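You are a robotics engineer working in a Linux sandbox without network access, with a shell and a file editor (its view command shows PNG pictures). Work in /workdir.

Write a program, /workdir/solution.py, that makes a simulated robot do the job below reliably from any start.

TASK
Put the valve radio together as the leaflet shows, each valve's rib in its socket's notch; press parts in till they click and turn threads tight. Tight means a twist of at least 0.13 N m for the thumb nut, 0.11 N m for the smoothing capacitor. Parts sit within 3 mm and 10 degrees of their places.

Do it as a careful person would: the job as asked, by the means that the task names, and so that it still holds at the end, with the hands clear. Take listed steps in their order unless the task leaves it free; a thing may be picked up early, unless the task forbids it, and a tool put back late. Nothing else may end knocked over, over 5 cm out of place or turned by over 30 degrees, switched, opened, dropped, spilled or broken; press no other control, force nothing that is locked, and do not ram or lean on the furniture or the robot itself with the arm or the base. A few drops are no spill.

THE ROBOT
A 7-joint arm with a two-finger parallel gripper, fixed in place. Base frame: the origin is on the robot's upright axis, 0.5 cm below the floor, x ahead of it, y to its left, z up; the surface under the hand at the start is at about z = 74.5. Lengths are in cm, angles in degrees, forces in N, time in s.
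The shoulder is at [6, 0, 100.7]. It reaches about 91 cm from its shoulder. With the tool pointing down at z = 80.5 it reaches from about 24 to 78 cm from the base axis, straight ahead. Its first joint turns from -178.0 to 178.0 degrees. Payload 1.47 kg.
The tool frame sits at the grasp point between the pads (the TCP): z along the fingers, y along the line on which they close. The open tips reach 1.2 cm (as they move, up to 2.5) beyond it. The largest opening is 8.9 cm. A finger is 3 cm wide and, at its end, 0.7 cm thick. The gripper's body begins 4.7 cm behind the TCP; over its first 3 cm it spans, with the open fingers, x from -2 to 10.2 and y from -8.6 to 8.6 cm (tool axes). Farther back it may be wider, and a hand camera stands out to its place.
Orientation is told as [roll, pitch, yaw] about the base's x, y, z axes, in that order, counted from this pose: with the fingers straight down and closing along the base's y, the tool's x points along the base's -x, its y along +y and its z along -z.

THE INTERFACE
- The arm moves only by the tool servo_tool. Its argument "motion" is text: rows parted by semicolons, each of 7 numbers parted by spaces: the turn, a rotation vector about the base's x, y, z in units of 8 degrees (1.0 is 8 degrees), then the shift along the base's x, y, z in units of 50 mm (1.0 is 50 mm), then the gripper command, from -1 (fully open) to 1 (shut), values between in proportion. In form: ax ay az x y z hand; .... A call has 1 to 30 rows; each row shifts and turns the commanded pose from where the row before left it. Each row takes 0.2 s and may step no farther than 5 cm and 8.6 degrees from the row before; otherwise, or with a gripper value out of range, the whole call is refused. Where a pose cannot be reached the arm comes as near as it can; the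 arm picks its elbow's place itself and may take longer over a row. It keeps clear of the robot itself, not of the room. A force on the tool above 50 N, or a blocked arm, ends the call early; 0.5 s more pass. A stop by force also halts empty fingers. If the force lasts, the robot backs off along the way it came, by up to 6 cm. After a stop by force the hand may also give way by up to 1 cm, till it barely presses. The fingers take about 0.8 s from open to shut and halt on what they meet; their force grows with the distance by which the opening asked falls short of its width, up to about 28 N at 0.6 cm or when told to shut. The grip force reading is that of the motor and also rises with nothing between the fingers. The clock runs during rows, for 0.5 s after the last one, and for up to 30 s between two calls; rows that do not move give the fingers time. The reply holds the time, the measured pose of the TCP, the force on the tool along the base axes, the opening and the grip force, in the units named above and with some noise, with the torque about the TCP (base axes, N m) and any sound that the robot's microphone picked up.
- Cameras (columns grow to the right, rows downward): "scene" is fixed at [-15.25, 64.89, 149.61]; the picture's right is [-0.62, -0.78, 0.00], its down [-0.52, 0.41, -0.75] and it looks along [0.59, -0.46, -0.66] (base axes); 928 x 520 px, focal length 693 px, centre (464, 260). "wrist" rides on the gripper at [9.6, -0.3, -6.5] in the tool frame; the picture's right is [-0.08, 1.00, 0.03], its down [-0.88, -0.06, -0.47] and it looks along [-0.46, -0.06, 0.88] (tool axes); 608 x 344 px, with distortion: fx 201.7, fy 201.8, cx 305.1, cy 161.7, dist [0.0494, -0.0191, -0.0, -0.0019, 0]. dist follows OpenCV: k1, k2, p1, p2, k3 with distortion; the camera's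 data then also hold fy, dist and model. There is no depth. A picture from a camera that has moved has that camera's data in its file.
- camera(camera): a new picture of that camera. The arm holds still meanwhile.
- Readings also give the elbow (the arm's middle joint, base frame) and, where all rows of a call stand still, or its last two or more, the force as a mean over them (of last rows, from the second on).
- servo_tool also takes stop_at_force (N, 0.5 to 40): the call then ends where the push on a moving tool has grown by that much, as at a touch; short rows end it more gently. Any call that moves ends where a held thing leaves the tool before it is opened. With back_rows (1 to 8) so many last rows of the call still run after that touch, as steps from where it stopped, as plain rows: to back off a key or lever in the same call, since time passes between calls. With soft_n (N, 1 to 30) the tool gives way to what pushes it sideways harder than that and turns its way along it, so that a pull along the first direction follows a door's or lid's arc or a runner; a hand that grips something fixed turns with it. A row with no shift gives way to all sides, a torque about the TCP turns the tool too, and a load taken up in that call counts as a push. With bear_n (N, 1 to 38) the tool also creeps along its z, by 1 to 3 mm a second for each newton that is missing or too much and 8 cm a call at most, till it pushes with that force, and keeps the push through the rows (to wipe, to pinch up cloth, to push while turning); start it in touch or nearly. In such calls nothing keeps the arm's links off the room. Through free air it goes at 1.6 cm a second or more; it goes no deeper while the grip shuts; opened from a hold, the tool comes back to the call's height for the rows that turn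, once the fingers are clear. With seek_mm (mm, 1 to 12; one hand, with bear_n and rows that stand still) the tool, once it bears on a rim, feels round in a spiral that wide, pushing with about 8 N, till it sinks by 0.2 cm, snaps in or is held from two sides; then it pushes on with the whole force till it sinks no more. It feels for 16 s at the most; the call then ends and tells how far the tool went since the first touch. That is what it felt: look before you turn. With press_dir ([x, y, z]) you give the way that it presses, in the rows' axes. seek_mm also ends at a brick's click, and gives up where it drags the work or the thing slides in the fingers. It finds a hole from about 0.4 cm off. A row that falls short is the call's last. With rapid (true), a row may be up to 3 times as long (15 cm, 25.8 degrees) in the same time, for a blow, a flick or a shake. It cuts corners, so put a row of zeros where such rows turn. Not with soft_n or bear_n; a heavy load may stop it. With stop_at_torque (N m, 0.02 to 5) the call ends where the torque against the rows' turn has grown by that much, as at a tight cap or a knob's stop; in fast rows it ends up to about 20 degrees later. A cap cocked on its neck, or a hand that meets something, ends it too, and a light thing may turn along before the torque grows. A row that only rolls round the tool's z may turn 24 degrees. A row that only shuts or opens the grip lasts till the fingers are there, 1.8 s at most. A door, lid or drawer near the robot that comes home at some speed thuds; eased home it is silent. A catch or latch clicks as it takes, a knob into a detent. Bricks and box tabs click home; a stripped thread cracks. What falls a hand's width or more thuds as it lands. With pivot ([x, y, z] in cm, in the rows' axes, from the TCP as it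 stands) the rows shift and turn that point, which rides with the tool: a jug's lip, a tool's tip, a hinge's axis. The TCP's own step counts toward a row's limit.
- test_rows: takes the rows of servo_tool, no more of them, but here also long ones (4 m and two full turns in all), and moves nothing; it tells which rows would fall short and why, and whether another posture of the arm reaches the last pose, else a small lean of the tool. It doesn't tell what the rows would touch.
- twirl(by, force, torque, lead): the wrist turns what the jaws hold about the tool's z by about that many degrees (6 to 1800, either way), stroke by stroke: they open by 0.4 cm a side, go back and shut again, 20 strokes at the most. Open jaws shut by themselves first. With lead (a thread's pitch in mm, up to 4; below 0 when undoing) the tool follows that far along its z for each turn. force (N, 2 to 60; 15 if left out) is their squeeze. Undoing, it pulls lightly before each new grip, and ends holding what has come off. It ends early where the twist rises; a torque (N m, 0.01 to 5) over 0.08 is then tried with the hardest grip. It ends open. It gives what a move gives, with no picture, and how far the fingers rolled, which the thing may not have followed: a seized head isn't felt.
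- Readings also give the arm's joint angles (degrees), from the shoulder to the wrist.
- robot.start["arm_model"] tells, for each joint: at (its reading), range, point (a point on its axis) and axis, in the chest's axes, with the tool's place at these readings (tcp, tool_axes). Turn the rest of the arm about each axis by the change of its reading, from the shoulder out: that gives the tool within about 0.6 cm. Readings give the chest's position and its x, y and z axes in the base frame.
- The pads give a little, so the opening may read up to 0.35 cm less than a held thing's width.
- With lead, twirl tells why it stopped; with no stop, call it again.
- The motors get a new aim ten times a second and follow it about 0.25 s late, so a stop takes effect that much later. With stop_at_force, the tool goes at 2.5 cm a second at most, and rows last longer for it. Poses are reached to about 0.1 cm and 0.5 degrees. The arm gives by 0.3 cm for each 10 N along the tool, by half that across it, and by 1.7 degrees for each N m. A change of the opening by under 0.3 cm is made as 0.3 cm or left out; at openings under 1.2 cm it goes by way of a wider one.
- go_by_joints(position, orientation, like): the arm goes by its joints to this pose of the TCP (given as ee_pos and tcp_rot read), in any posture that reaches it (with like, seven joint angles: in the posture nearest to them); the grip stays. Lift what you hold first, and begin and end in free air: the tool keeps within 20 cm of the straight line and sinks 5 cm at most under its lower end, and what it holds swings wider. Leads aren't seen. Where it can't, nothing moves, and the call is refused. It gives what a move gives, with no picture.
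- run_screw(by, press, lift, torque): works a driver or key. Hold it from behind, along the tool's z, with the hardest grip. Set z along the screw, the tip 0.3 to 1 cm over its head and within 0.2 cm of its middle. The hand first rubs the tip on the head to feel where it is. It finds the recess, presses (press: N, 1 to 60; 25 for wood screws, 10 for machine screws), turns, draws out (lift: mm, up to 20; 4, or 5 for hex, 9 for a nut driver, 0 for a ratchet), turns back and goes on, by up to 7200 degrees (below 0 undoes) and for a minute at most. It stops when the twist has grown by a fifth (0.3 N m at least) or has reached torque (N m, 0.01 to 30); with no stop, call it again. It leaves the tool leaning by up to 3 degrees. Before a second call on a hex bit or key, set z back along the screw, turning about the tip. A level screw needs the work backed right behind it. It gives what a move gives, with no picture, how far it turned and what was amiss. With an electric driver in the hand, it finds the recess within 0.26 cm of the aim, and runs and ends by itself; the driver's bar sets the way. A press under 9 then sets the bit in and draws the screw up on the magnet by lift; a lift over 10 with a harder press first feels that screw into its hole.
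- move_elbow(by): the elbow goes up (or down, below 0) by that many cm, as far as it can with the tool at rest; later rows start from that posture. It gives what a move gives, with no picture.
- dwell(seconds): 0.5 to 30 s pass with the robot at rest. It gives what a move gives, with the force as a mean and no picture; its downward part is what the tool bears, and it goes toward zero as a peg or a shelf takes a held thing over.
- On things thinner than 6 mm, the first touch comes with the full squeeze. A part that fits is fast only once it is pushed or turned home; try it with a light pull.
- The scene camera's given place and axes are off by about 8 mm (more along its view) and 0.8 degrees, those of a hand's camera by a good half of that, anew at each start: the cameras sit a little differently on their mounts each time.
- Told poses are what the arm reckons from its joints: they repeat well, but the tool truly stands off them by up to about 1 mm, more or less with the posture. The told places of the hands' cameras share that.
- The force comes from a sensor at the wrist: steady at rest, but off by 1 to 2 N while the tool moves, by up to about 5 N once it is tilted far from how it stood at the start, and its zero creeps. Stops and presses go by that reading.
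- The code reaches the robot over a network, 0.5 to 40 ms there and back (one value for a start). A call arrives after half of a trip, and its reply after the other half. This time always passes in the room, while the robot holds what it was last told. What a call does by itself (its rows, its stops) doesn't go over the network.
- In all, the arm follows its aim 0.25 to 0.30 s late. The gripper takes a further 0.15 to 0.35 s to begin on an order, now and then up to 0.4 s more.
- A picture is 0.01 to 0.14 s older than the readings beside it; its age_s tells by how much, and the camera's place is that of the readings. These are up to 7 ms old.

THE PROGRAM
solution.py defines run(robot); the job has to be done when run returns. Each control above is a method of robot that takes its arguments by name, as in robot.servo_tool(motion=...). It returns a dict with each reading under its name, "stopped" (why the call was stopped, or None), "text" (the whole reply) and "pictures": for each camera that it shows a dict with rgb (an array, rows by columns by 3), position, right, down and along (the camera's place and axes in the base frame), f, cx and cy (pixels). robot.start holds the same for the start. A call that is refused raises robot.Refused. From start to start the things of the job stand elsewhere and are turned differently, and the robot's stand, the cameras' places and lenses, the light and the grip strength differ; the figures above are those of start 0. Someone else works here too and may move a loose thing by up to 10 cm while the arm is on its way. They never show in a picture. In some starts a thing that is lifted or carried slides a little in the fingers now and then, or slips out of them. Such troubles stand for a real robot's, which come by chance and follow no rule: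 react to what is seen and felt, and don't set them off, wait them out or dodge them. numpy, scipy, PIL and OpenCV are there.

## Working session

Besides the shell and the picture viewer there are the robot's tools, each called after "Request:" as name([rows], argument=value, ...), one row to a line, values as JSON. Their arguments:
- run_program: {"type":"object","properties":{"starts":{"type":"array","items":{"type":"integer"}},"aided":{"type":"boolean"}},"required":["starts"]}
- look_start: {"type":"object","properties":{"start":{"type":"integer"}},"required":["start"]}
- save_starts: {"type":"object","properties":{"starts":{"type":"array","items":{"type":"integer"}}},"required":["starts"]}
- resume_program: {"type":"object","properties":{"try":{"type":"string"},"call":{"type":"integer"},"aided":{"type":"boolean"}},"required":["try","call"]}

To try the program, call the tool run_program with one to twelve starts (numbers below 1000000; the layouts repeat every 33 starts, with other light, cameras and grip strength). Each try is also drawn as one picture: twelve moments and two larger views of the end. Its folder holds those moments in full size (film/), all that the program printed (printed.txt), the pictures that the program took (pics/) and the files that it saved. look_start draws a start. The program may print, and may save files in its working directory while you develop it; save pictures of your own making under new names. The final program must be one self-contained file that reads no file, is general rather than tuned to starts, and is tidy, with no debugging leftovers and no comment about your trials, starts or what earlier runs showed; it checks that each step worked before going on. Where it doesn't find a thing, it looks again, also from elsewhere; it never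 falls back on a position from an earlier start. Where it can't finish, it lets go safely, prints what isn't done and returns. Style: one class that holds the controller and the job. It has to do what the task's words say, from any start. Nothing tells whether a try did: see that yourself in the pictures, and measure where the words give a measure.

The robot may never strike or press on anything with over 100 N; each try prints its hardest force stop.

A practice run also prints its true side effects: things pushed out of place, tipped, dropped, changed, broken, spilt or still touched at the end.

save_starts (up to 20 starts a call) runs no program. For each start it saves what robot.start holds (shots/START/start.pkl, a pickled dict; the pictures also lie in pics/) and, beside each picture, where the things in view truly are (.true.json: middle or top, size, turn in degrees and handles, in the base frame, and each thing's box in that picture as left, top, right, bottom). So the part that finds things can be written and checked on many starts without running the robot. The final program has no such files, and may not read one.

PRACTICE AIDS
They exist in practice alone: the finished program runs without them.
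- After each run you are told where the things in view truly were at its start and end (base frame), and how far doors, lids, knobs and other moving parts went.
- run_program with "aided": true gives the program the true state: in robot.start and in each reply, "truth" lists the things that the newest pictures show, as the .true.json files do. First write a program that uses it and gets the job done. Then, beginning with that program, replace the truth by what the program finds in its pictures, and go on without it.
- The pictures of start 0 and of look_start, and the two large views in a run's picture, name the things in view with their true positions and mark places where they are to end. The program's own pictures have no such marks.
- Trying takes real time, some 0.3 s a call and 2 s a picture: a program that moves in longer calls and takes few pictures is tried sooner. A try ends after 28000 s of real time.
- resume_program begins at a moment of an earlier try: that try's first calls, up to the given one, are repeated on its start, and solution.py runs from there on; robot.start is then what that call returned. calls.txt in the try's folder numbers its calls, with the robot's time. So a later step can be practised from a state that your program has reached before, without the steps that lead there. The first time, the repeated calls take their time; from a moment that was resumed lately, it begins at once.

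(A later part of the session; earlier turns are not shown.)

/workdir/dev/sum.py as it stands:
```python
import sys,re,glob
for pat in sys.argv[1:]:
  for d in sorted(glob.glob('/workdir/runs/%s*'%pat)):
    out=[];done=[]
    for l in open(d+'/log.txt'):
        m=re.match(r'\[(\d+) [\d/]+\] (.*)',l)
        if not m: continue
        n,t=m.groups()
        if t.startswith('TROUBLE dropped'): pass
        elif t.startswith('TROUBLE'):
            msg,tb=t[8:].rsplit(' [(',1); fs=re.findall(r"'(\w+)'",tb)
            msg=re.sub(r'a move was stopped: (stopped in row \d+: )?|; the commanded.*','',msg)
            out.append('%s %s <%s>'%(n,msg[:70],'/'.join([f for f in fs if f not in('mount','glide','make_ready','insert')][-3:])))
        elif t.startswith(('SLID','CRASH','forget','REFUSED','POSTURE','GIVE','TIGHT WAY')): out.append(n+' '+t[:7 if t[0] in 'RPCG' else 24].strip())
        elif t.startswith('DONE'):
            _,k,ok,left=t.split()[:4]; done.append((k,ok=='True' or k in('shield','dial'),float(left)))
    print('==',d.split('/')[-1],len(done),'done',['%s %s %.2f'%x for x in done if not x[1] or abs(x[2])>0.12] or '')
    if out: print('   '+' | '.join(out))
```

Request:
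run_program(starts=[1018,1019,1020,1021,1022,1023,1024,1025,1026,1027])

```text
start 1018: the program ran to its end; ended at 2256 s after 1252 calls; force stops 0; side effects: none; picture: runs/042_start1018/film.png
truly, at the start (base frame, cm): radio chassis middle [38.4, 21.2, 78.9], turned -84.0 degrees; round shield middle [27.9, 62.4, 77.6], turned -19.0 degrees; round shield middle [29.0, 53.9, 77.6], turned -13.0 degrees; dial plate middle [40.3, -18.4, 76.1], turned -163.0 degrees; grey radio valve middle [24.3, 17.6, 75.8], turned 35.0 degrees; grey radio valve middle [63.7, 49.3, 75.8], turned -173.0 degrees; red radio valve middle [52.3, 35.9, 75.9], turned -40.0 degrees; gold radio valve middle [28.8, 42.0, 76.1], turned 90.0 degrees; clear radio valve middle [56.1, 15.8, 76.2], turned 15.0 degrees; square coil can middle [42.2, 63.5, 76.0], turned -5.0 degrees; cream knob middle [26.6, 7.6, 75.5], turned -88.0 degrees; thumb nut middle [29.0, -1.8, 75.1], turned 41.0 degrees; square coil can middle [38.5, 50.9, 76.0], turned -18.0 degrees; cream knob middle [24.2, 54.1, 75.5], turned -11.0 degrees; thumb nut middle [38.8, 54.9, 75.1], turned 43.0 degrees; smoothing capacitor middle [54.0, 4.3, 75.9], turned -19.0 degrees
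truly, at the end (base frame, cm): radio chassis middle [38.4, 21.2, 78.9], turned -84.0 degrees; round shield middle [43.9, 29.4, 81.4], turned -82.0 degrees; round shield middle [43.3, 35.4, 81.4], turned -57.0 degrees; dial plate middle [32.3, 24.3, 81.7], turned -84.0 degrees; grey radio valve middle [43.8, 29.4, 81.0], turned -85.0 degrees; grey radio valve middle [43.2, 35.4, 81.0], turned -87.0 degrees; red radio valve middle [44.5, 23.5, 81.5], turned -85.0 degrees; gold radio valve middle [45.1, 17.6, 81.8], turned -86.0 degrees; clear radio valve middle [39.7, 8.9, 82.3], turned -82.0 degrees; square coil can middle [38.4, 25.9, 81.2], turned 6.0 degrees; cream knob middle [31.7, 30.6, 83.0], turned 108.0 degrees; thumb nut middle [31.2, 35.0, 82.5], turned -84.0 degrees; square coil can middle [37.8, 31.8, 81.2], turned -84.0 degrees; cream knob middle [32.9, 18.1, 83.0], turned 6.0 degrees; thumb nut middle [33.4, 13.6, 82.5], turned -155.0 degrees; smoothing capacitor middle [39.0, 20.0, 81.5], turned -11.0 degrees
real 2593 cpu 174

start 1019: the program ran to its end; ended at 2277 s after 1337 calls; force stops 0; side effects: none; picture: runs/042_start1019/film.png
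truly, at the start (base frame, cm): radio chassis middle [41.4, 5.8, 78.1], turned -98.0 degrees; round shield middle [60.3, 34.5, 76.7], turned 151.0 degrees; round shield middle [35.6, 42.3, 76.7], turned 53.0 degrees; dial plate middle [41.4, -34.1, 74.9], turned 155.0 degrees; grey radio valve middle [61.5, 24.6, 74.7], turned 109.0 degrees; grey radio valve middle [41.9, 48.0, 74.7], turned -49.0 degrees; red radio valve middle [58.5, 16.8, 74.8], turned 77.0 degrees; gold radio valve middle [50.4, 27.2, 75.1], turned 99.0 degrees; clear radio valve middle [36.4, 30.9, 75.1], turned -151.0 degrees; square coil can middle [51.6, 42.5, 74.9], turned -97.0 degrees; cream knob middle [25.6, -27.4, 74.4], turned -56.0 degrees; thumb nut middle [53.4, 35.5, 74.0], turned 57.0 degrees; square coil can middle [65.1, 44.1, 74.9], turned 122.0 degrees; cream knob middle [30.6, 33.1, 74.4], turned -73.0 degrees; thumb nut middle [44.3, -41.3, 74.0], turned -10.0 degrees; smoothing capacitor middle [56.0, -11.1, 74.8], turned -79.0 degrees
truly, at the end (base frame, cm): 
Stopped, as the plug was not found. Not done: plug, dial, nut, nut, knob, knob
real 2419 cpu 366

start 1020: the program ran to its end; ended at 2031 s after 1146 calls; force stops 0; side effects: none; picture: runs/042_start1020/film.png
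truly, at the start (base frame, cm): radio chassis middle [41.9, 8.0, 79.0], turned -102.0 degrees; round shield middle [43.7, 29.8, 77.6], turned -11.0 degrees; round shield middle [32.5, 31.2, 77.6], turned -12.0 degrees; dial plate middle [32.6, -26.8, 75.7], turned -14.0 degrees; grey radio valve middle [62.3, 15.1, 75.5], turned -99.0 degrees; grey radio valve middle [47.0, 56.0, 75.5], turned 55.0 degrees; red radio valve middle [70.0, 52.5, 75.7], turned 107.0 degrees; gold radio valve middle [58.0, 31.2, 75.9], turned 109.0 degrees; clear radio valve middle [41.4, 43.8, 76.0], turned -53.0 degrees; square coil can middle [41.1, 36.9, 75.8], turned -4.0 degrees; cream knob middle [75.2, 40.7, 75.2], turned 55.0 degrees; thumb nut middle [27.0, -34.3, 74.9], turned 66.0 degrees; square coil can middle [59.2, 44.4, 75.8], turned 51.0 degrees; cream knob middle [65.9, 21.1, 75.2], turned 2.0 degrees; thumb nut middle [28.3, 9.4, 74.9], turned 5.0 degrees; smoothing capacitor middle [21.2, -14.7, 75.7], turned 136.0 degrees
truly, at the end (base frame, cm): radio chassis middle [41.9, 8.0, 79.0], turned -102.0 degrees; round shield middle [51.8, 20.7, 81.6], turned 46.0 degrees; round shield middle [50.4, 14.5, 81.6], turned -34.0 degrees; dial plate middle [36.8, 13.3, 81.9], turned -102.0 degrees; grey radio valve middle [51.6, 20.9, 81.2], turned -103.0 degrees; grey radio valve middle [50.3, 14.6, 81.2], turned -103.0 degrees; red radio valve middle [49.0, 8.3, 81.7], turned -103.0 degrees; gold radio valve middle [47.6, 2.0, 82.1], turned -101.0 degrees; clear radio valve middle [39.1, -5.2, 82.6], turned -102.0 degrees; square coil can middle [44.9, 19.0, 81.4], turned -102.0 degrees; cream knob middle [35.2, 6.6, 83.4], turned -8.0 degrees; thumb nut middle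 [39.2, 24.6, 82.8], turned 30.0 degrees; square coil can middle [43.5, 12.8, 81.4], turned 77.0 degrees; cream knob middle [38.2, 19.9, 83.4], turned 60.0 degrees; thumb nut middle [34.2, 1.8, 82.8], turned 9.0 degrees; smoothing capacitor middle [42.1, 6.5, 81.8], turned 72.0 degrees
real 2344 cpu 144

start 1021: the program ran to its end; ended at 1966 s after 1108 calls; force stops 0; side effects: none; picture: runs/042_start1021/film.png
truly, at the start (base frame, cm): radio chassis middle [38.9, 14.6, 79.2], turned -81.0 degrees; round shield middle [29.3, 64.1, 77.9], turned -149.0 degrees; round shield middle [29.0, 55.3, 77.9], turned 78.0 degrees; dial plate middle [41.5, -21.9, 76.2], turned 11.0 degrees; grey radio valve middle [37.7, 45.6, 75.9], turned -175.0 degrees; grey radio valve middle [50.7, 39.1, 75.9], turned -144.0 degrees; red radio valve middle [20.9, 53.6, 76.0], turned -144.0 degrees; gold radio valve middle [30.5, 39.9, 76.2], turned 62.0 degrees; clear radio valve middle [43.8, 50.1, 76.3], turned -167.0 degrees; square coil can middle [42.1, 38.4, 76.1], turned -174.0 degrees; cream knob middle [29.3, 46.7, 75.6], turned 158.0 degrees; thumb nut middle [44.0, -29.9, 75.3], turned 168.0 degrees; square coil can middle [54.3, 20.6, 76.1], turned 0.0 degrees; cream knob middle [51.3, 51.3, 75.6], turned 176.0 degrees; thumb nut middle [57.6, 0.4, 75.3], turned 167.0 degrees; smoothing capacitor middle [56.4, 13.8, 76.0], turned -152.0 degrees
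truly, at the end (base frame, cm): radio chassis middle [38.9, 14.6, 79.2], turned -82.0 degrees; round shield middle [44.2, 23.3, 81.7], turned 170.0 degrees; round shield middle [43.3, 29.5, 81.7], turned 56.0 degrees; dial plate middle [32.5, 17.5, 82.0], turned -82.0 degrees; grey radio valve middle [43.2, 29.4, 81.3], turned -82.0 degrees; red radio valve middle [45.1, 17.3, 81.8], turned -81.0 degrees; gold radio valve middle [46.0, 11.2, 82.2], turned -80.0 degrees; clear radio valve middle [40.8, 1.9, 82.7], turned -83.0 degrees; square coil can middle [38.7, 19.4, 81.5], turned 8.0 degrees; cream knob middle [31.5, 24.0, 83.4], turned 137.0 degrees; thumb nut middle [30.8, 28.5, 82.9], turned -42.0 degrees; square coil can middle [37.8, 25.5, 81.5], turned 8.0 degrees; cream knob middle [33.4, 11.1, 83.4], turned 74.0 degrees; thumb nut middle [34.1, 6.5, 82.8], turned 69.0 degrees; smoothing capacitor middle [39.6, 13.4, 81.8], turned -82.0 degrees; voltage link middle [40.4, 8.1, 80.2], turned -82.0 degrees
Not certain: the nut holds, but may not be fully home.
real 2265 cpu 131

start 1022: the program ran to its end; ended at 2296 s after 1282 calls; force stops 0; side effects: none; picture: runs/042_start1022/film.png
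truly, at the start (base frame, cm): radio chassis middle [45.0, 12.2, 78.9], turned -93.0 degrees; round shield middle [57.5, 51.9, 77.6], turned 117.0 degrees; round shield middle [59.6, 43.5, 77.6], turned 51.0 degrees; dial plate middle [54.1, -25.8, 75.9], turned -175.0 degrees; grey radio valve middle [39.5, 43.3, 75.7], turned 94.0 degrees; grey radio valve middle [37.0, 57.6, 75.7], turned 4.0 degrees; red radio valve middle [26.1, 46.2, 75.8], turned -41.0 degrees; gold radio valve middle [32.7, 35.3, 76.0], turned -81.0 degrees; clear radio valve middle [38.3, 49.2, 76.1], turned 134.0 degrees; square coil can middle [48.8, 45.7, 75.9], turned -169.0 degrees; cream knob middle [30.7, 19.1, 75.4], turned -141.0 degrees; thumb nut middle [31.9, 13.1, 75.1], turned -3.0 degrees; square coil can middle [60.9, 22.7, 75.9], turned -72.0 degrees; cream knob middle [49.2, 61.2, 75.4], turned 32.0 degrees; thumb nut middle [36.0, -20.5, 75.1], turned 55.0 degrees; smoothing capacitor middle [61.3, 6.0, 75.8], turned 96.0 degrees
truly, at the end (base frame, cm): radio chassis middle [45.0, 12.2, 78.9], turned -93.0 degrees; round shield middle [51.8, 19.4, 81.4], turned 27.0 degrees; round shield middle [52.1, 25.4, 81.4], turned -23.0 degrees; dial plate middle [39.4, 16.3, 81.7], turned -93.0 degrees; red radio valve middle [51.4, 13.5, 81.5], turned -94.0 degrees; gold radio valve middle [51.1, 7.5, 81.8], turned -94.0 degrees; clear radio valve middle [44.3, -0.3, 82.3], turned -94.0 degrees; square coil can middle [45.7, 16.8, 81.2], turned -93.0 degrees; cream knob middle [39.8, 22.6, 83.0], turned 46.0 degrees; thumb nut middle [40.1, 27.1, 82.5], turned 114.0 degrees; square coil can middle [46.1, 22.8, 81.2], turned -3.0 degrees; cream knob middle [39.1, 9.9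, 83.0], turned -83.0 degrees; thumb nut middle [38.8, 5.4, 82.5], turned -158.0 degrees; smoothing capacitor middle [45.4, 10.9, 81.5], turned -9.0 degrees; voltage link middle [45.1, 5.6, 79.9], turned 87.0 degrees; cartridge fuse middle [38.1, -0.1, 79.5], turned -93.0 degrees
real 2719 cpu 153

start 1023: the program ran to its end; ended at 1488 s after 887 calls; force stops 0; side effects: none; picture: runs/042_start1023/film.png
truly, at the start (base frame, cm): radio chassis middle [42.2, 9.7, 78.9], turned -102.0 degrees; round shield middle [54.5, 42.3, 77.6], turned -120.0 degrees; round shield middle [41.4, 45.3, 77.6], turned -58.0 degrees; dial plate middle [35.9, -29.9, 75.9], turned 14.0 degrees; grey radio valve middle [34.7, 36.2, 75.7], turned -137.0 degrees; grey radio valve middle [43.6, 35.2, 75.7], turned -140.0 degrees; red radio valve middle [66.9, 36.6, 75.8], turned 155.0 degrees; gold radio valve middle [59.4, 18.7, 76.0], turned 9.0 degrees; clear radio valve middle [57.5, 33.6, 76.1], turned -48.0 degrees; square coil can middle [25.2, 22.3, 75.9], turned 166.0 degrees; cream knob middle [27.2, -18.3, 75.4], turned -160.0 degrees; thumb nut middle [59.2, -1.2, 75.1], turned 54.0 degrees; square coil can middle [40.3, 54.6, 75.9], turned 178.0 degrees; cream knob middle [28.5, 36.8, 75.4], turned 80.0 degrees; thumb nut middle [28.2, 9.2, 75.1], turned -62.0 degrees; smoothing capacitor middle [49.9, -18.9, 76.3], turned -11.0 degrees
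truly, at the end (base frame, cm): radio chassis middle [42.2, 9.7, 78.9], turned -102.0 degrees; round shield middle [51.3, 21.9, 81.4], turned -102.0 degrees; round shield middle [50.0, 16.0, 81.4], turned -120.0 degrees; dial plate middle [35.9, -29.9, 75.9], turned 14.0 degrees; red radio valve middle [48.8, 10.1, 81.5], turned -100.0 degrees; gold radio valve middle [47.6, 4.1, 81.9], turned -102.0 degrees; clear radio valve middle [39.6, -2.7, 82.4], turned -105.0 degrees; square coil can middle [44.8, 20.2, 81.2], turned -12.0 degrees; cream knob middle [27.2, -18.3, 75.4], turned -160.0 degrees; thumb nut middle [59.2, -1.2, 75.1], turned 54.0 degrees; square coil can middle [43.6, 14.2, 81.2], turned -101.0 degrees; cream knob middle [28.5, 36.8, 75.4], turned 80.0 degrees; thumb nut middle [28.2, 9.2, 75.1], turned -62.0 degrees; smoothing capacitor middle [42.4, 8.3, 81.6], turned -56.0 degrees; cartridge fuse middle [38.8, -10.5, 75.0], turned 149.0 degrees; parts block middle [39.1, -16.2, 75.7], turned -101.0 degrees
Stopped, as the fingers met something beside the fuse. Not done: fuse, plug, dial, nut, nut, knob, knob
real 1632 cpu 159

start 1024: the program ran to its end; ended at 2041 s after 1137 calls; force stops 0; side effects: none; picture: runs/042_start1024/film.png
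truly, at the start (base frame, cm): radio chassis middle [54.0, 3.4, 79.1], turned -86.0 degrees; round shield middle [70.8, 14.1, 77.7], turned 140.0 degrees; round shield middle [66.4, 28.7, 77.7], turned -93.0 degrees; dial plate middle [62.0, -39.1, 76.0], turned 43.0 degrees; grey radio valve middle [70.4, 4.1, 75.7], turned -68.0 degrees; grey radio valve middle [45.6, 38.7, 75.7], turned -175.0 degrees; red radio valve middle [59.0, 32.7, 75.9], turned -77.0 degrees; gold radio valve middle [69.4, 37.9, 76.1], turned -149.0 degrees; clear radio valve middle [54.9, 48.8, 76.1], turned -30.0 degrees; square coil can middle [44.1, 25.1, 76.0], turned 69.0 degrees; cream knob middle [59.4, 27.2, 75.5], turned -33.0 degrees; thumb nut middle [40.3, 4.8, 75.1], turned 20.0 degrees; square coil can middle [71.5, 50.0, 76.0], turned -152.0 degrees; cream knob middle [45.6, 52.2, 75.5], turned -107.0 degrees; thumb nut middle [41.7, -23.9, 75.1], turned -62.0 degrees; smoothing capacitor middle [39.6, -14.8, 75.9], turned -57.0 degrees
truly, at the end (base frame, cm): radio chassis middle [54.0, 3.4, 79.1], turned -86.0 degrees; round shield middle [59.4, 17.8, 81.5], turned 154.0 degrees; round shield middle [59.8, 11.7, 81.5], turned -99.0 degrees; dial plate middle [47.8, 6.7, 81.9], turned -86.0 degrees; grey radio valve middle [59.3, 17.8, 81.2], turned -86.0 degrees; grey radio valve middle [59.8, 11.7, 81.2], turned -88.0 degrees; red radio valve middle [60.3, 5.6, 81.7], turned -86.0 degrees; gold radio valve middle [60.8, -0.5, 82.0], turned -84.0 degrees; clear radio valve middle [55.0, -9.4, 82.5], turned -87.0 degrees; square coil can middle [53.6, 14.3, 81.3], turned 94.0 degrees; cream knob middle [47.3, 13.3, 83.2], turned -18.0 degrees; thumb nut middle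 [48.7, -4.3, 82.7], turned -113.0 degrees; square coil can middle [54.1, 8.2, 81.3], turned 4.0 degrees; cream knob middle [48.3, 0.3, 83.2], turned -173.0 degrees; thumb nut middle [46.9, 17.8, 82.7], turned 136.0 degrees; smoothing capacitor middle [54.6, 2.1, 81.7], turned 155.0 degrees
real 2346 cpu 135

start 1025: the program ran to its end; ended at 2284 s after 1301 calls; force stops 0; side effects: none; picture: runs/042_start1025/film.png
truly, at the start (base frame, cm): radio chassis middle [46.7, 3.9, 77.9], turned -110.0 degrees; round shield middle [65.3, 19.7, 76.6], turned 86.0 degrees; round shield middle [38.3, 32.5, 76.6], turned 105.0 degrees; dial plate middle [40.4, -32.4, 75.0], turned -4.0 degrees; grey radio valve middle [42.9, 45.5, 74.7], turned 104.0 degrees; grey radio valve middle [34.5, 23.2, 74.7], turned 21.0 degrees; red radio valve middle [54.5, 27.6, 74.8], turned 90.0 degrees; gold radio valve middle [31.3, 16.4, 75.0], turned 65.0 degrees; clear radio valve middle [63.8, 41.3, 75.1], turned -66.0 degrees; square coil can middle [44.0, 53.4, 74.9], turned 80.0 degrees; cream knob middle [28.7, 4.1, 74.4], turned 39.0 degrees; thumb nut middle [30.2, -1.0, 74.1], turned 30.0 degrees; square coil can middle [45.1, 31.4, 74.9], turned 68.0 degrees; cream knob middle [59.7, 31.8, 74.4], turned 141.0 degrees; thumb nut middle [26.6, -34.5, 74.1], turned -71.0 degrees; smoothing capacitor middle [58.8, -17.8, 74.8], turned 77.0 degrees
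truly, at the end (base frame, cm): radio chassis middle [46.7, 3.9, 77.9], turned -110.0 degrees; round shield middle [57.2, 14.4, 80.3], turned 97.0 degrees; round shield middle [55.1, 8.8, 80.3], turned 34.0 degrees; dial plate middle [42.7, 9.4, 80.6], turned -110.0 degrees; grey radio valve middle [55.1, 8.9, 79.9], turned -110.0 degrees; red radio valve middle [53.1, 3.3, 80.4], turned -111.0 degrees; gold radio valve middle [51.1, -2.2, 80.8], turned -109.0 degrees; clear radio valve middle [42.4, -7.7, 81.2], turned -110.0 degrees; square coil can middle [48.7, 8.1, 80.1], turned 70.0 degrees; cream knob middle [44.7, 15.3, 81.9], turned -71.0 degrees; thumb nut middle [46.3, 19.5, 81.4], turned 14.0 degrees; square coil can middle [50.7, 13.7, 80.1], turned -20.0 degrees; cream knob middle [40.4, 3.5, 81.9], turned 70.0 degrees; thumb nut middle [38.8, -0.7, 81.4], turned -132.0 degrees; smoothing capacitor middle [46.6, 2.6, 80.4], turned -165.0 degrees; voltage link middle [44.8, -2.3, 78.8], turned -110.0 degrees
real 2574 cpu 165

start 1026: the program ran to its end; ended at 2018 s after 1156 calls; force stops 1, the hardest at 50 N; side effects: none; picture: runs/042_start1026/film.png
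truly, at the start (base frame, cm): radio chassis middle [38.9, 15.9, 78.3], turned -79.0 degrees; round shield middle [28.0, 38.4, 77.0], turned 4.0 degrees; round shield middle [48.8, 60.8, 77.0], turned -79.0 degrees; dial plate middle [50.3, -17.9, 75.2], turned 21.0 degrees; grey radio valve middle [43.8, 52.8, 75.0], turned 20.0 degrees; grey radio valve middle [26.8, 58.4, 75.0], turned 96.0 degrees; red radio valve middle [30.8, 51.6, 75.2], turned 44.0 degrees; gold radio valve middle [22.3, 46.4, 75.4], turned -92.0 degrees; clear radio valve middle [18.5, 61.2, 75.4], turned 42.0 degrees; square coil can middle [21.0, 17.0, 75.3], turned -171.0 degrees; cream knob middle [20.2, 37.7, 74.7], turned 48.0 degrees; thumb nut middle [33.4, -16.4, 74.4], turned -34.0 degrees; square coil can middle [39.2, 40.6, 75.3], turned 174.0 degrees; cream knob middle [23.0, 33.6, 74.7], turned -76.0 degrees; thumb nut middle [28.3, 2.0, 74.4], turned -54.0 degrees; smoothing capacitor middle [54.4, 8.5, 75.2], turned -72.0 degrees
truly, at the end (base frame, cm): radio chassis middle [38.9, 16.0, 78.3], turned -79.0 degrees; round shield middle [42.5, 30.6, 80.7], turned 3.0 degrees; round shield middle [43.7, 24.8, 80.7], turned -138.0 degrees; dial plate middle [50.3, -17.9, 75.2], turned 22.0 degrees; red radio valve middle [44.8, 18.8, 80.8], turned -82.0 degrees; gold radio valve middle [46.0, 12.9, 81.2], turned -80.0 degrees; clear radio valve middle [41.3, 3.6, 81.7], turned -80.0 degrees; square coil can middle [38.4, 20.7, 80.5], turned -169.0 degrees; cream knob middle [20.2, 37.7, 74.7], turned 48.0 degrees; thumb nut middle [33.4, -16.4, 74.4], turned -34.0 degrees; square coil can middle [37.3, 26.6, 80.5], turned 11.0 degrees; cream knob middle [23.0, 33.6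, 74.7], turned -76.0 degrees; thumb nut middle [28.3, 2.0, 74.4], turned -54.0 degrees; smoothing capacitor middle [39.6, 14.7, 80.9], turned 112.0 degrees; voltage link middle [49.1, -10.6, 76.1], turned 65.0 degrees; cartridge fuse middle [35.2, 2.2, 78.8], turned -79.0 degrees
Stopped, as the plug is not in the fingers as it should be. Not done: plug, dial, nut, nut, knob, knob
real 2286 cpu 149

start 1027: the program ran to its end; ended at 1912 s after 1089 calls; force stops 0; side effects: none; picture: runs/042_start1027/film.png
truly, at the start (base frame, cm): radio chassis middle [45.8, 9.8, 79.5], turned -95.0 degrees; round shield middle [53.6, 35.3, 78.1], turned 115.0 degrees; round shield middle [48.1, 60.5, 78.1], turned 134.0 degrees; dial plate middle [48.4, -29.3, 76.3], turned -178.0 degrees; grey radio valve middle [63.2, 25.4, 76.1], turned 156.0 degrees; grey radio valve middle [33.9, 34.1, 76.1], turned 138.0 degrees; red radio valve middle [40.9, 40.6, 76.2], turned -55.0 degrees; gold radio valve middle [61.7, 10.6, 76.4], turned 49.0 degrees; clear radio valve middle [36.2, 60.5, 76.5], turned -113.0 degrees; square coil can middle [60.3, 49.9, 76.3], turned 7.0 degrees; cream knob middle [51.7, 53.3, 75.8], turned -138.0 degrees; thumb nut middle [58.3, -13.0, 75.4], turned -87.0 degrees; square coil can middle [55.1, 43.3, 76.3], turned -10.0 degrees; cream knob middle [47.4, 43.2, 75.8], turned -141.0 degrees; thumb nut middle [31.1, -7.3, 75.4], turned -82.0 degrees; smoothing capacitor middle [62.6, -0.2, 76.2], turned -118.0 degrees
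truly, at the end (base frame, cm): radio chassis middle [45.8, 9.8, 79.5], turned -95.0 degrees; round shield middle [53.8, 23.4, 82.0], turned 79.0 degrees; round shield middle [53.2, 17.1, 82.0], turned 20.0 degrees; dial plate middle [40.1, 14.3, 82.4], turned -95.0 degrees; red radio valve middle [52.6, 10.9, 82.1], turned -97.0 degrees; gold radio valve middle [52.1, 4.7, 82.5], turned -96.0 degrees; clear radio valve middle [44.6, -3.4, 83.0], turned -96.0 degrees; square coil can middle [46.7, 14.6, 81.8], turned -95.0 degrees; cream knob middle [39.5, 7.5, 83.8], turned 127.0 degrees; square coil can middle [47.3, 20.9, 81.8], turned 85.0 degrees; cream knob middle [40.7, 20.9, 83.8], turned -96.0 degrees; thumb nut middle [39.1, 2.8, 83.2], turned 9.0 degrees; smoothing capacitor middle [46.2, 8.3, 82.2], turned 119.0 degrees; voltage link middle [45.7, 2.8, 80.5], turned -95.0 degrees; cartridge fuse middle [38.2, -2.9, 80.1], turned -95.0 degrees; parts block middle [46.3, -16.0, 76.1], turned -91.0 degrees
real 2246 cpu 137
```

```bash
cd /workdir && python3 dev/sum.py 042 | cut -c1-200 | head -80
```

```text
== 042_start1018 17 done 
   121 the fingers met something beside the grey <take> | 222 the fingers met something beside the grey <take> | 241 the fingers met something beside the grey <take>
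== 042_start1019 11 done 
   263 the fingers met something beside the red <take> | 652 the can has been moved <take> | 739 the held thing left the tool <travel> | 824 the can does not go into its seat <lead_in> | 1026 the plug
== 042_start1020 17 done 
== 042_start1021 17 done 
   883 SLID
== 042_start1022 18 done ['nut False -0.30', 'nut True -0.13']
   951 SLID | 1030 the nut is not in its place <>
== 042_start1023 11 done ['fuse False -0.48']
   493 the can has been moved <take> | 634 SLID | 755 the fuse is not in its place <> | 797 the fuse has been moved <take> | 814 the fingers met something beside the fuse <take> | 831 the fingers met 
== 042_start1024 17 done 
   924 POSTURE
== 042_start1025 17 done 
   201 SLID | 644 the fingers met something beside the capacitor <take> | 660 the fingers met something beside the capacitor <take> | 676 the fingers met something beside the capacitor <take> | 693 th
== 042_start1026 11 done 
   874 the plug does not go into its seat <lead_in> | 938 the plug does not go into its seat <lead_in> | 1002 the plug does not go into its seat <lead_in> | 1031 the plug is not in the fingers as it s
== 042_start1027 17 done ['grey True 0.14', 'grey True 0.13', 'fuse True 0.15', 'plug True 0.21', 'dial True -0.15', 'nut True -0.19', 'nut True -0.17', 'knob True -0.14']
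   140 SLID | 490 the can has been moved <take> | 874 SLID
```

```bash
cd /workdir && cat dev/lg.sh dev/pv.py dev/rp.py; sed -n 80,120p dev/lib.py
```

```text
#!/bin/bash
# lg.sh rundir from to [width]
awk -v a=$2 -v b=$3 '{n=substr($1,2)+0; if(n>=a && n<=b) print}' /workdir/runs/$1/log.txt | sed -E "s/^\[([0-9]+) [0-9\/]*\]/\1/; s/ +/ /g; s/\[ /[/g; s/ \]/]/g; s/'//g; s/ \{\}//g; s/> servo //" | cut -c1-${4:-170}
# pv.py cols scale 020_66:935[-940] ...
import sys,glob,cv2,os,pickle,numpy as np; sys.path.insert(0,'/workdir/dev'); os.chdir('/workdir')
from mont import mont
ims=[];L=[]
for a in sys.argv[3:]:
    r,span=a.split(':'); s=list(map(int,span.split('-')))
    for f in sorted(glob.glob('runs/%s/p[0-9]*.pkl'%r.replace('_','_start'))):
        if s[0]<=int(f[-8:-4])<=s[-1]:
            im=np.uint8(255*(pickle.load(open(f,'rb'))['rgb']/255.)**.7); ims.append(cv2.resize(im,None,fx=float(sys.argv[2]),fy=float(sys.argv[2]))); L.append(r[4:]+':'+f[-8:-4])
mont(ims,int(sys.argv[1]),labels=L)
# rp.py 026_153 944-957
import sys,re,numpy as np
s='\n'+open('/workdir/runs/%s/replies.txt'%sys.argv[1].replace('_','_start')).read(); a=list(map(int,sys.argv[2].split('-')))
for n in range(a[0],a[-1]+1):
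    m=re.search(r'\n%d (\w+) (\{.*?\}) \n(.*?)(?=\n\d+ \w+ \{|\Z)'%n,s,re.S)
    if not m: continue
    k=eval(m.group(2)); head=m.group(1)[:5]
    if 'motion' in k:
        R=np.array([r.split() for r in k.pop('motion').split(';')],float); head='%dr turn %s shift %s jaw %.2f'%(len(R),(R[:,:3].sum(0)*8).round(),(R[:,3:6].sum(0)*5).round(1),R[-1,6])
    for x in('position','orientation','like'): k.pop(x,0)
    print(n,head,k or '','|',' '.join(l.strip()[:90] for l in m.group(3).split('\n') if l.strip().startswith(('ee_pos','force','opening','stopped','heard')+(('tcp_rot','joint angles','torque') if len(sys.argv)>3 else ()))))
def truth_at(run,n):
    if run not in _TR: _TR[run]=[l.split(' ',1) for l in open('runs/%s/truth.txt'%run)]
    T=eval([r for k,r in _TR[run] if int(k)<=n][-1])
    if isinstance(T,dict): T=[t for v in T.values() for t in (v['things'] if isinstance(v,dict) else v)]
    for t in T: t['kind']=NAMES.get(t['name'],t['name']); t['centre']=np.array(t['centre'])
    return T
def runs(*pats): return [d[5:] for p in pats for d in sorted(glob.glob('runs/%s*'%p))]
def set_things(b,p):
    b.things=[Record(**t.__dict__) for t in p.info['things']]; b.chassis=b.things[0]; b.things=b.things[:1]+b.fixed+[t for t in b.things[1:] if t.kind not in('leaflet','wall')]; b.held=None; b.unknown_height=0
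```

```bash
cd /workdir && grep -n -E "TROUBLE|DONE|GIVE" runs/042_start1019/log.txt | cut -c1-160; dev/lg.sh 042_start1019 985 1060 150 | grep -v "^[0-9]* > camera" | head -90
```

```text
45:[155 264/504] DONE grey True -0.05
73:[231 381/612] DONE grey True 0.01
82:[263 435/658] TROUBLE the fingers met something beside the red [('mount', 2126), ('insert', 2096), ('make_ready', 1967), ('take', 1825)]
112:[350 573/786] DONE red True -0.0
142:[416 672/872] DONE gold True -0.04
165:[487 780/958] DONE clear True 0.02
179:[520 831/1005] DONE shield False -0.05
193:[552 885/1053] DONE shield False -0.03
219:[623 996/1145] DONE can True -0.03
228:[652 1043/1182] TROUBLE the can has been moved [('mount', 2126), ('insert', 2096), ('make_ready', 1967), ('take', 1823)]
251:[739 1190/1313] TROUBLE a move was stopped: stopped in row 1: the held thing left the tool; the commanded pose is now the measured one [('mount', 2126), ('i
276:[824 1329/1462] TROUBLE the can does not go into its seat [('mount', 2126), ('insert', 2105), ('lead_in', 1996)]
301:[871 1396/1528] DONE can True -0.02
331:[942 1566/1708] DONE capacitor True -0.01
345:[976 1611/1755] DONE fuse True -0.05
358:[1026 1693/1826] TROUBLE the plug is not in the fingers as it should be [('mount', 2126), ('insert', 2098), ('take', 1833), ('check_grip', 1860)]
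367:[1060 1744/1871] TROUBLE the plug is not in the fingers as it should be [('mount', 2126), ('insert', 2098), ('take', 1833), ('check_grip', 1860)]
375:[1089 1788/1910] TROUBLE the plug is not in the fingers as it should be [('mount', 2126), ('insert', 2098), ('take', 1833), ('check_grip', 1860)]
392:[1334 2269/2415] GIVE UP Traceback (most recent call last):
989 look plug [(0.72, 0.78, 93)] [26.79 -17.37 74.77] [1. 0.01 -0.06]
989 plan plug 3.62 lean 13.26 13.26 to [32.2 -36.65 74.89] 93.26
993 last look 0.84 [0. -0.02]
995 lift 6.0 4.0 5.85 0.08
999 put down 1.11
1007 look block [(0.86, 0.9, 0)] [40.03 -21.05 74.54] 
1013 look plug [(0.84, 0.36, 0)] [36.84 -37.48 74.97] [0. -0. 1.]
1019 look plug [(0.81, 0.44, 0)] [36.85 -37.47 75.37] [0. 0. 1.]
1019 plan plug 1.53 lean 0.0 0.0 to [40.88 -1.09 77.61] 0.0
1023 last look 0.31 [0.07 0.19]
1025 lift 0.0 1.8 0.0 0.0
1026 TROUBLE the plug is not in the fingers as it should be [(mount, 2126), (insert, 2098), (take, 1833), (check_grip, 1860)]
1032 chassis 0.54 0.89 [-0.03 0.] 0.05
1041 stock dial 0.8 [41.33 -34.22 74.89] 1.31
1041 stock plug 0.56 [36.83 -37.5 75.45] 0.0
1047 look block [(0.86, 0.9, 0)] [40.02 -21.05 74.55] 
1053 look plug [(0.78, 0.44, 0)] [36.89 -37.39 75.33] [0. -0. 1.]
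1053 plan plug 5.33 lean 0.0 0.0 to [40.86 -1.09 77.61] 0.0
1057 last look 0.27 [-0.11 0.18]
1059 lift 0.0 1.8 0.0 0.0
1060 TROUBLE the plug is not in the fingers as it should be [(mount, 2126), (insert, 2098), (take, 1833), (check_grip, 1860)]
```

```bash
cd /workdir && dev/lg.sh 042_start1019 976 990 150; dev/lg.sh 042_start1019 1060 1200 150 | head -30; python3 dev/rp.py 042_1019 992-1002; python3 dev/rp.py 042_1019 1023-1028; rm -f v/m.png; python3 dev/pv.py 3 0.9 042_1019:984-1025
```

```text
976 DONE fuse True -0.05
983 look block [(0.87, 0.9, 0)] [40.04 -21.05 74.53] 
989 look plug [(0.72, 0.78, 93)] [26.79 -17.37 74.77] [1. 0.01 -0.06]
989 plan plug 3.62 lean 13.26 13.26 to [32.2 -36.65 74.89] 93.26
1060 TROUBLE the plug is not in the fingers as it should be [(mount, 2126), (insert, 2098), (take, 1833), (check_grip, 1860)]
1065 put down 0.04
1070 chassis 0.59 0.87 [0.03 0.01] -0.04
1076 look block [(0.87, 0.9, 0)] [40.03 -21.06 74.52] 
1082 look plug [(0.78, 0.44, 0)] [36.81 -37.47 75.67] [0. 0. 1.]
1082 plan plug 2.33 lean 0.0 0.0 to [40.88 -1.08 77.62] 0.0
1086 last look 0.34 [0.01 0.04]
1088 lift 0.0 1.8 0.0 0.0
1089 TROUBLE the plug is not in the fingers as it should be [(mount, 2126), (insert, 2098), (take, 1833), (check_grip, 1860)]
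1095 chassis 0.53 0.87 [-0.02 -0.03] 0.03
1110 look plug [(0.77, 0.36, 0)] [36.94 -37.26 74.99] [0. 0. 1.]
1116 look plug [(0.75, 0.43, 0)] [36.99 -37.28 75.69] [0. 0. 1.]
1122 look plug [(0.82, 0.38, 23)] [36.87 -37.23 75.03] [-0.05 0.39 0.92]
1128 look plug [(0.75, 0.4, 0)] [36.79 -37.46 75.12] [0. 0. 1.]
1134 look block [(0.87, 0.92, 0)] [40.05 -21.07 74.52] 
1186 look plug [(0.77, 0.41, 0)] [36.92 -37.25 75.01] [0. 0. 1.]
1192 look plug [(0.76, 0.42, 0)] [37.01 -37.28 75.67] [0. 0. 1.]
1198 look plug [(0.78, 0.43, 0)] [36.94 -37.26 74.98] [0. 0. 1.]
992 1r turn [0. 0. 0.] shift [0. 0. 0.] jaw 0.11  | ee_pos: [27.1, -17.03, 79.53] force: [0.7, 0.2, 1.3] opening: 4.02
994 9r turn [-0. -0.  0.] shift [-0.6 -0.5 -3.2] jaw 0.11 {'stop_at_force': 6.0} | ee_pos: [26.55, -17.66, 76.36] force: [0.7, 0.2, 1.4] opening: 4.02
995 1r turn [0. 0. 0.] shift [0. 0. 0.] jaw 1.00  | ee_pos: [26.56, -17.65, 76.38] force: [0.6, 0.0, 1.4] opening: 2.57
996 6r turn [0. 0. 0.] shift [6.  0.  5.2] jaw 1.00  | ee_pos: [32.55, -17.6, 81.51] force: [0.4, 0.4, 1.3] opening: 2.57
997 10r turn [  0.   0. -40.] shift [  0.9 -19.    1.9] jaw 1.00  | ee_pos: [33.43, -36.64, 83.34] force: [0.6, 0.4, 1.9] opening: 2.57
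998 13r turn [0. 0. 0.] shift [-0.  -0.  -5.6] jaw 1.00 {'stop_at_force': 5} | ee_pos: [33.44, -36.67, 77.82] force: [0.5, 0.4, 1.6] opening: 2.57
999 18r turn [0. 0. 0.] shift [-0.   0.  -2.2] jaw 1.00 {'stop_at_force': 2.5} | ee_pos: [33.46, -36.65, 77.47] force: [0.4, 0.2, 2.2] opening: 2.57 stopped in row 5: the force on the tool changed by as much as was asked; the commanded pos
1000 1r turn [0. 0. 0.] shift [0. 0. 0.] jaw 0.11  | ee_pos: [33.46, -36.64, 77.46] force: [0.3, 0.3, 1.8] opening: 4.02
1001 4r turn [0. 0. 0.] shift [1.  0.  4.4] jaw 0.11  | ee_pos: [34.5, -36.58, 81.88] force: [0.5, 0.3, 1.2] opening: 4.02
1002 go_by  | ee_pos: [40.97, -21.88, 85.44] force: [0.5, 0.5, 1.8] opening: 4.02
1024 8r turn [-0.  0. -0.] shift [ 0.  -0.  -3.1] jaw 0.44 {'stop_at_force': 6.0} | ee_pos: [36.83, -37.45, 78.25] force: [0.6, 0.8, 1.4] opening: 2.54
1025 1r turn [0. 0. 0.] shift [0. 0. 0.] jaw 1.00  | ee_pos: [36.82, -37.47, 78.3] force: [1.0, -0.1, 3.5] opening: 0.39
1026 3r turn [0. 0. 0.] shift [0. 0. 3.] jaw 1.00  | ee_pos: [36.81, -37.5, 81.22] force: [0.8, 0.5, 1.0] opening: 0.39
1027 3r turn [0. 0. 0.] shift [0. 0. 0.] jaw 1.00  | ee_pos: [36.82, -37.5, 81.21] force: [0.8, 0.5, 1.0] opening: 0.39
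1028 1r turn [0. 0. 0.] shift [0. 0. 0.] jaw 0.55  | ee_pos: [36.82, -37.5, 81.21] force: [0.8, 0.5, 1.1] opening: 1.99
```

View /workdir/v/m.png

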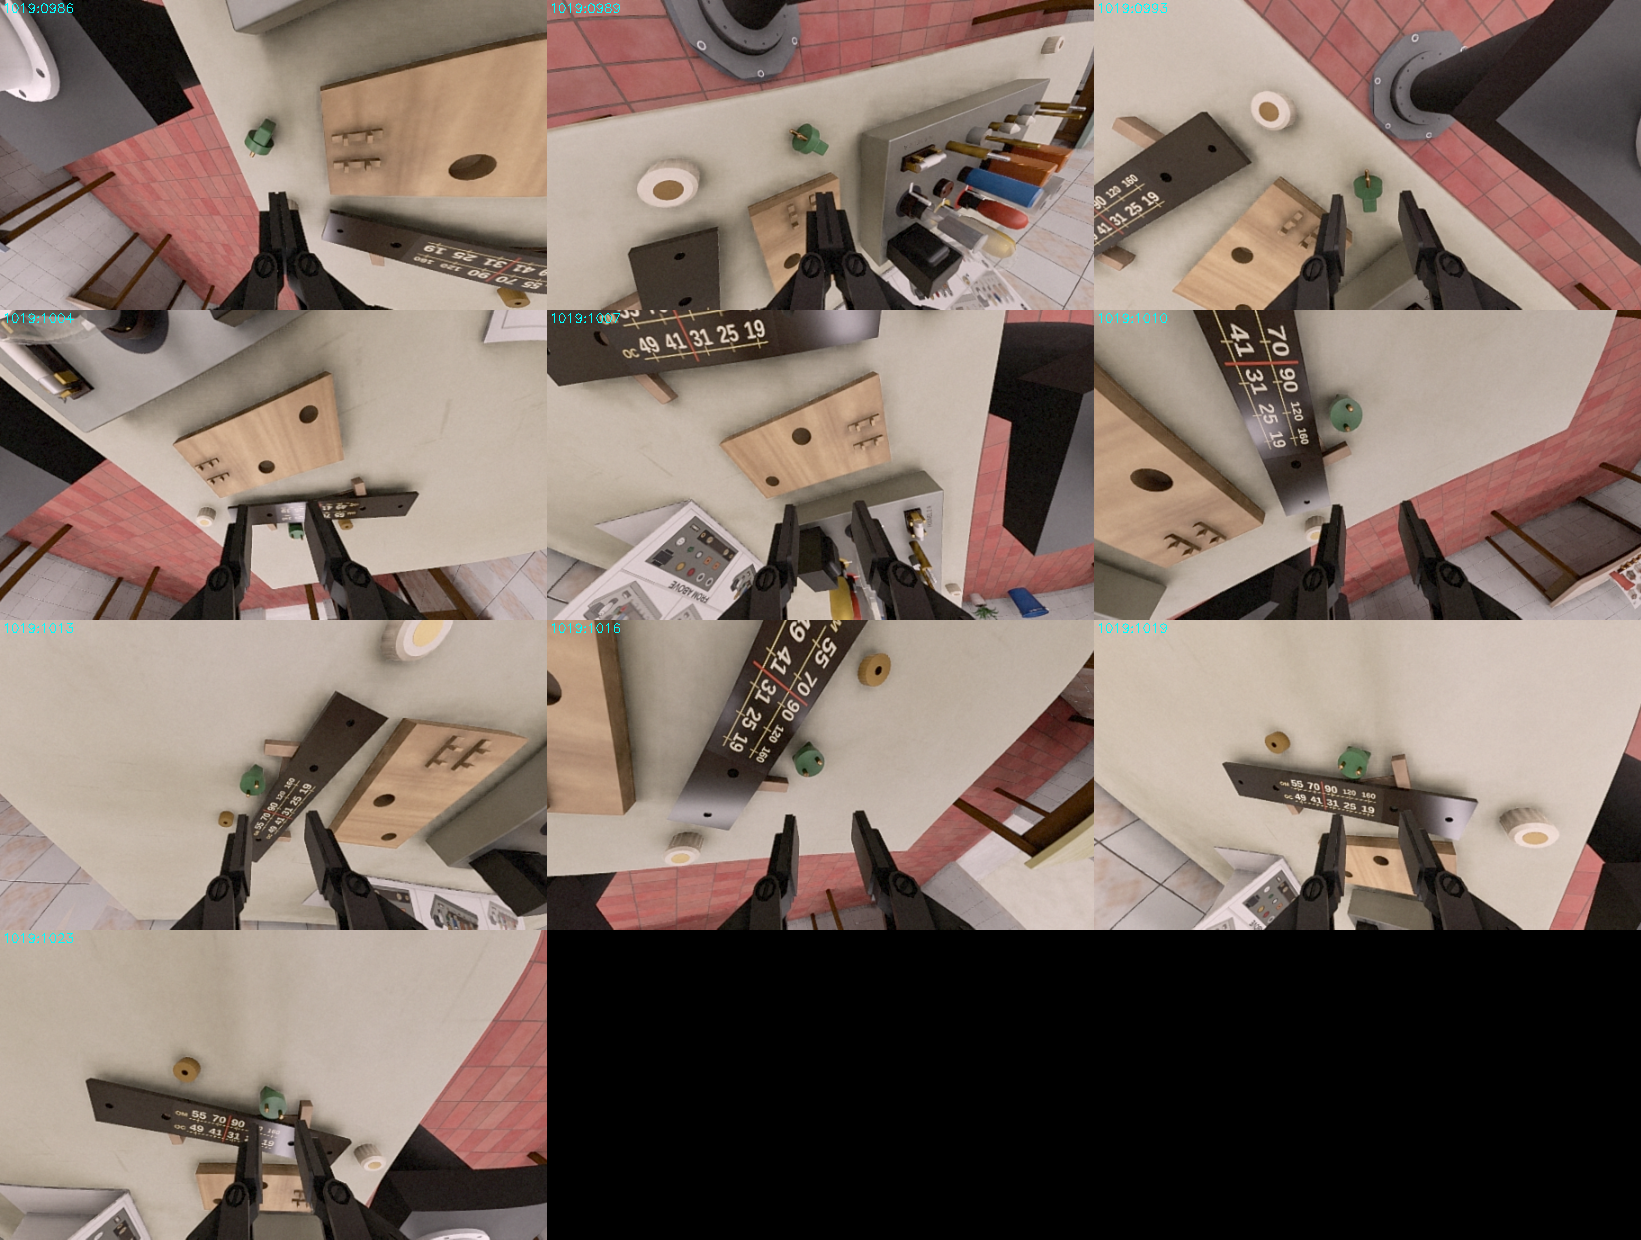

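```bash
cd /workdir && grep -n -E "dial|stock" runs/042_start1019/log.txt | cut -c1-130 | head -40; grep -n "^def stances" -A45 src/*.py | cut -d- -f3-
```

```text
4:[81 98/105] stock block 0.87 [ 40.03 -21.05  74.55] 0.0
5:[81 98/307] stock nut 0.95 [ 44.31 -41.31  74.01] 0.0
6:[81 98/307] stock nut 0.94 [53.36 35.51 74.04] 0.0
7:[81 98/307] stock capacitor 0.86 [ 55.96 -11.1   74.83] 89.99
8:[81 98/307] stock can 0.82 [51.58 42.57 74.96] 91.02
9:[81 98/307] stock can 0.82 [65.05 44.04 74.95] 87.82
10:[81 98/307] stock shield 0.71 [60.23 34.54 76.74] 0.0
11:[81 98/307] stock grey 0.74 [41.77 48.02 74.8 ] 88.5
12:[81 98/307] stock gold 0.76 [50.44 27.21 75.17] 90.62
13:[81 98/307] stock shield 0.57 [35.52 42.26 76.87] 0.0
14:[81 98/307] stock red 0.74 [58.51 16.79 74.93] 88.12
15:[81 98/307] stock grey 0.69 [61.47 24.52 74.84] 88.49
16:[81 98/307] stock plug 0.64 [ 26.8  -17.4   74.88] 93.86
17:[81 98/307] stock knob 0.82 [30.57 33.11 74.48] 0.0
18:[81 98/307] stock knob 0.84 [ 25.64 -27.35  74.46] 0.0
20:[89 140/337] stock clear 0.67 [36.49 30.96 75.17] 83.01
22:[95 160/385] stock fuse 0.3 [ 33.62 -20.13  75.92] 90.51
254:[760 1234/1358] stock can 0.72 [39.31 38.   75.  ] 92.2
360:[1041 1711/1844] stock dial 0.8 [ 41.33 -34.22  74.89] 1.31
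361:[1041 1711/1846] stock plug 0.56 [ 36.83 -37.5   75.45] 0.0
src/b_models.py:221:def stances(kind, ground, fallen):
    """The poses in which a part may be found on a ground, each with its odds."""
    usual = [(0, 0)] * (kind != "fuse") + LYING.get(kind, [])
    for tilt, roll in usual + FALLEN.get(kind, []) * fallen:
        lifts = [0.0]
        if kind == "dial":
            lifts = [0.0, REST_TOP, 3.5] if fallen else [REST_TOP]
        elif ground == "wood":
            lifts = [0.4 * (kind == "fuse") - 0.85 * (tilt == 0 and kind in BLOCK_HOLES)]
        for lift in lifts:
            yield shift(lift * Z) @ resting(kind, tilt, roll), 1 if (tilt, roll) in usual else 0.8
```

```bash
cd /workdir && dev/lg.sh 042_start1023 715 900 150 | head -70
```

```text
715 > twirl {by: 165, force: 20, lead: 1.2, torque: 0.16} z 85.57 F [-0.1 0.2 -0.3] T [-0.01 -0.01 -0.02] open 3.93 {stopped: the twist at the wrist r
721 top at -0.08
722 DONE capacitor True -0.08
728 look fuse [(0.49, 0.34, 101)] [32.16 -15.02 76.52] 
728 plan fuse 5.35 lean 0.0 0.0 to [33.54 -1.55 79.51] 90.0
732 last look 0.33 [0.17 -0.03]
734 lift 0.0 1.8 0.0 0.0
739 in hand fuse 0.23 0.53 [-0.74 -0. -0.38] [-0. -1.49 0.]
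739 chassis 0.41 0.68 [-0.01 -0.] 0.01
741 LEFT fuse 0.47 of 0.6
749 top at -0.46
754 top at -0.48
755 DONE fuse False -0.48
755 TROUBLE the fuse is not in its place [(mount, 2138)]
760 chassis 0.57 0.89 [0.08 0.] 0.07
775 look dial [(0.57, 0.61, 0)] [35.92 -29.91 75.9] 
781 look dial [(0.57, 0.68, 3)] [35.89 -29.85 75.93] 
781 stock dial 0.68 [35.89 -29.85 75.93] 3.49
787 look fuse [(-1.0, 0.34, 87)] [38.86 -10.52 74.92] 
787 stock fuse 0.34 [38.86 -10.52 74.92] 87.87
793 look fuse [(0.42, 0.36, 89)] [38.91 -10.53 74.91] 
793 MARGINS (1.0, 0.25)
793 MARGINS (0.7, 0.1)
793 MARGINS (0.6, -0.1)
793 MARGINS (0.6, -0.35)
793 plan fuse 8.37 lean 0.0 0.0 to [37.23 -40.3 74.95] 90.0
797 last look 0.07 [-0.11 0.]
797 TROUBLE the fuse has been moved [(mount, 2126), (insert, 2096), (make_ready, 1967), (take, 1823)]
802 chassis 0.47 0.8 [-0. -0.02] -0.07
809 look fuse [(0.43, 0.32, 86)] [39.13 -10.6 74.72] 
809 MARGINS (1.0, 0.25)
809 MARGINS (0.7, 0.1)
809 MARGINS (0.6, -0.1)
809 plan fuse 14.02 lean 10.0 10.0 to [37.23 -40.3 74.95] 90.0
813 last look 0.36 [-0.32 0.24]
814 TROUBLE the fingers met something beside the fuse [(mount, 2126), (insert, 2096), (make_ready, 1967), (take, 1825)]
819 chassis 0.51 0.85 [0.02 0.03] -0.06
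826 look fuse [(0.42, 0.3, 88)] [38.86 -10.51 74.96] 
826 MARGINS (1.0, 0.25)
826 MARGINS (0.7, 0.1)
826 MARGINS (0.6, -0.1)
826 MARGINS (0.6, -0.35)
826 plan fuse 12.46 lean 30.0 30.0 to [47.23 -37.8 74.95] 90.0
830 last look 0.07 [-0.01 0.16]
831 TROUBLE the fingers met something beside the fuse [(mount, 2126), (insert, 2096), (make_ready, 1967), (take, 1825)]
837 chassis 0.48 0.83 [0.02 -0.05] -0.01
845 look fuse [(-1.0, 0.32, 90)] [38.88 -10.5 74.83] 
845 MARGINS (1.0, 0.25)
845 MARGINS (0.7, 0.1)
845 MARGINS (0.6, -0.1)
845 plan fuse 14.97 lean 20.0 20.0 to [47.23 -37.8 74.95] 90.0
849 last look 0.06 [-0. 0.27]
850 TROUBLE the fingers met something beside the fuse [(mount, 2126), (insert, 2096), (make_ready, 1967), (take, 1825)]
856 chassis 0.56 0.82 [-0.03 -0.03] -0.08
862 look fuse [(-1.0, 0.32, 87)] [38.94 -10.59 75.05] 
862 MARGINS (1.0, 0.25)
862 MARGINS (0.7, 0.1)
862 MARGINS (0.6, -0.1)
862 MARGINS (0.6, -0.35)
862 plan fuse 10.92 lean 0.0 0.0 to [47.23 -37.8 74.95] 90.0
866 last look 0.28 [-0.01 -0.03]
867 TROUBLE the fingers met something beside the fuse [(mount, 2126), (insert, 2096), (make_ready, 1967), (take, 1825)]
872 chassis 0.58 0.87 [-0.03 0.11] 0.1
879 look fuse [(-1.0, 0.33, 90)] [38.85 -10.57 74.83] 
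879 MARGINS (1.0, 0.25)
879 MARGINS (0.7, 0.1)
879 MARGINS (0.6, -0.1)
879 plan fuse 16.95 lean 10.0 10.0 to [37.23 -40.3 74.95] 90.0
883 last look 0.37 [0.01 0.2]
884 TROUBLE the fingers met something beside the fuse [(mount, 2126), (insert, 2096), (make_ready, 1967), (take, 1825)]
```

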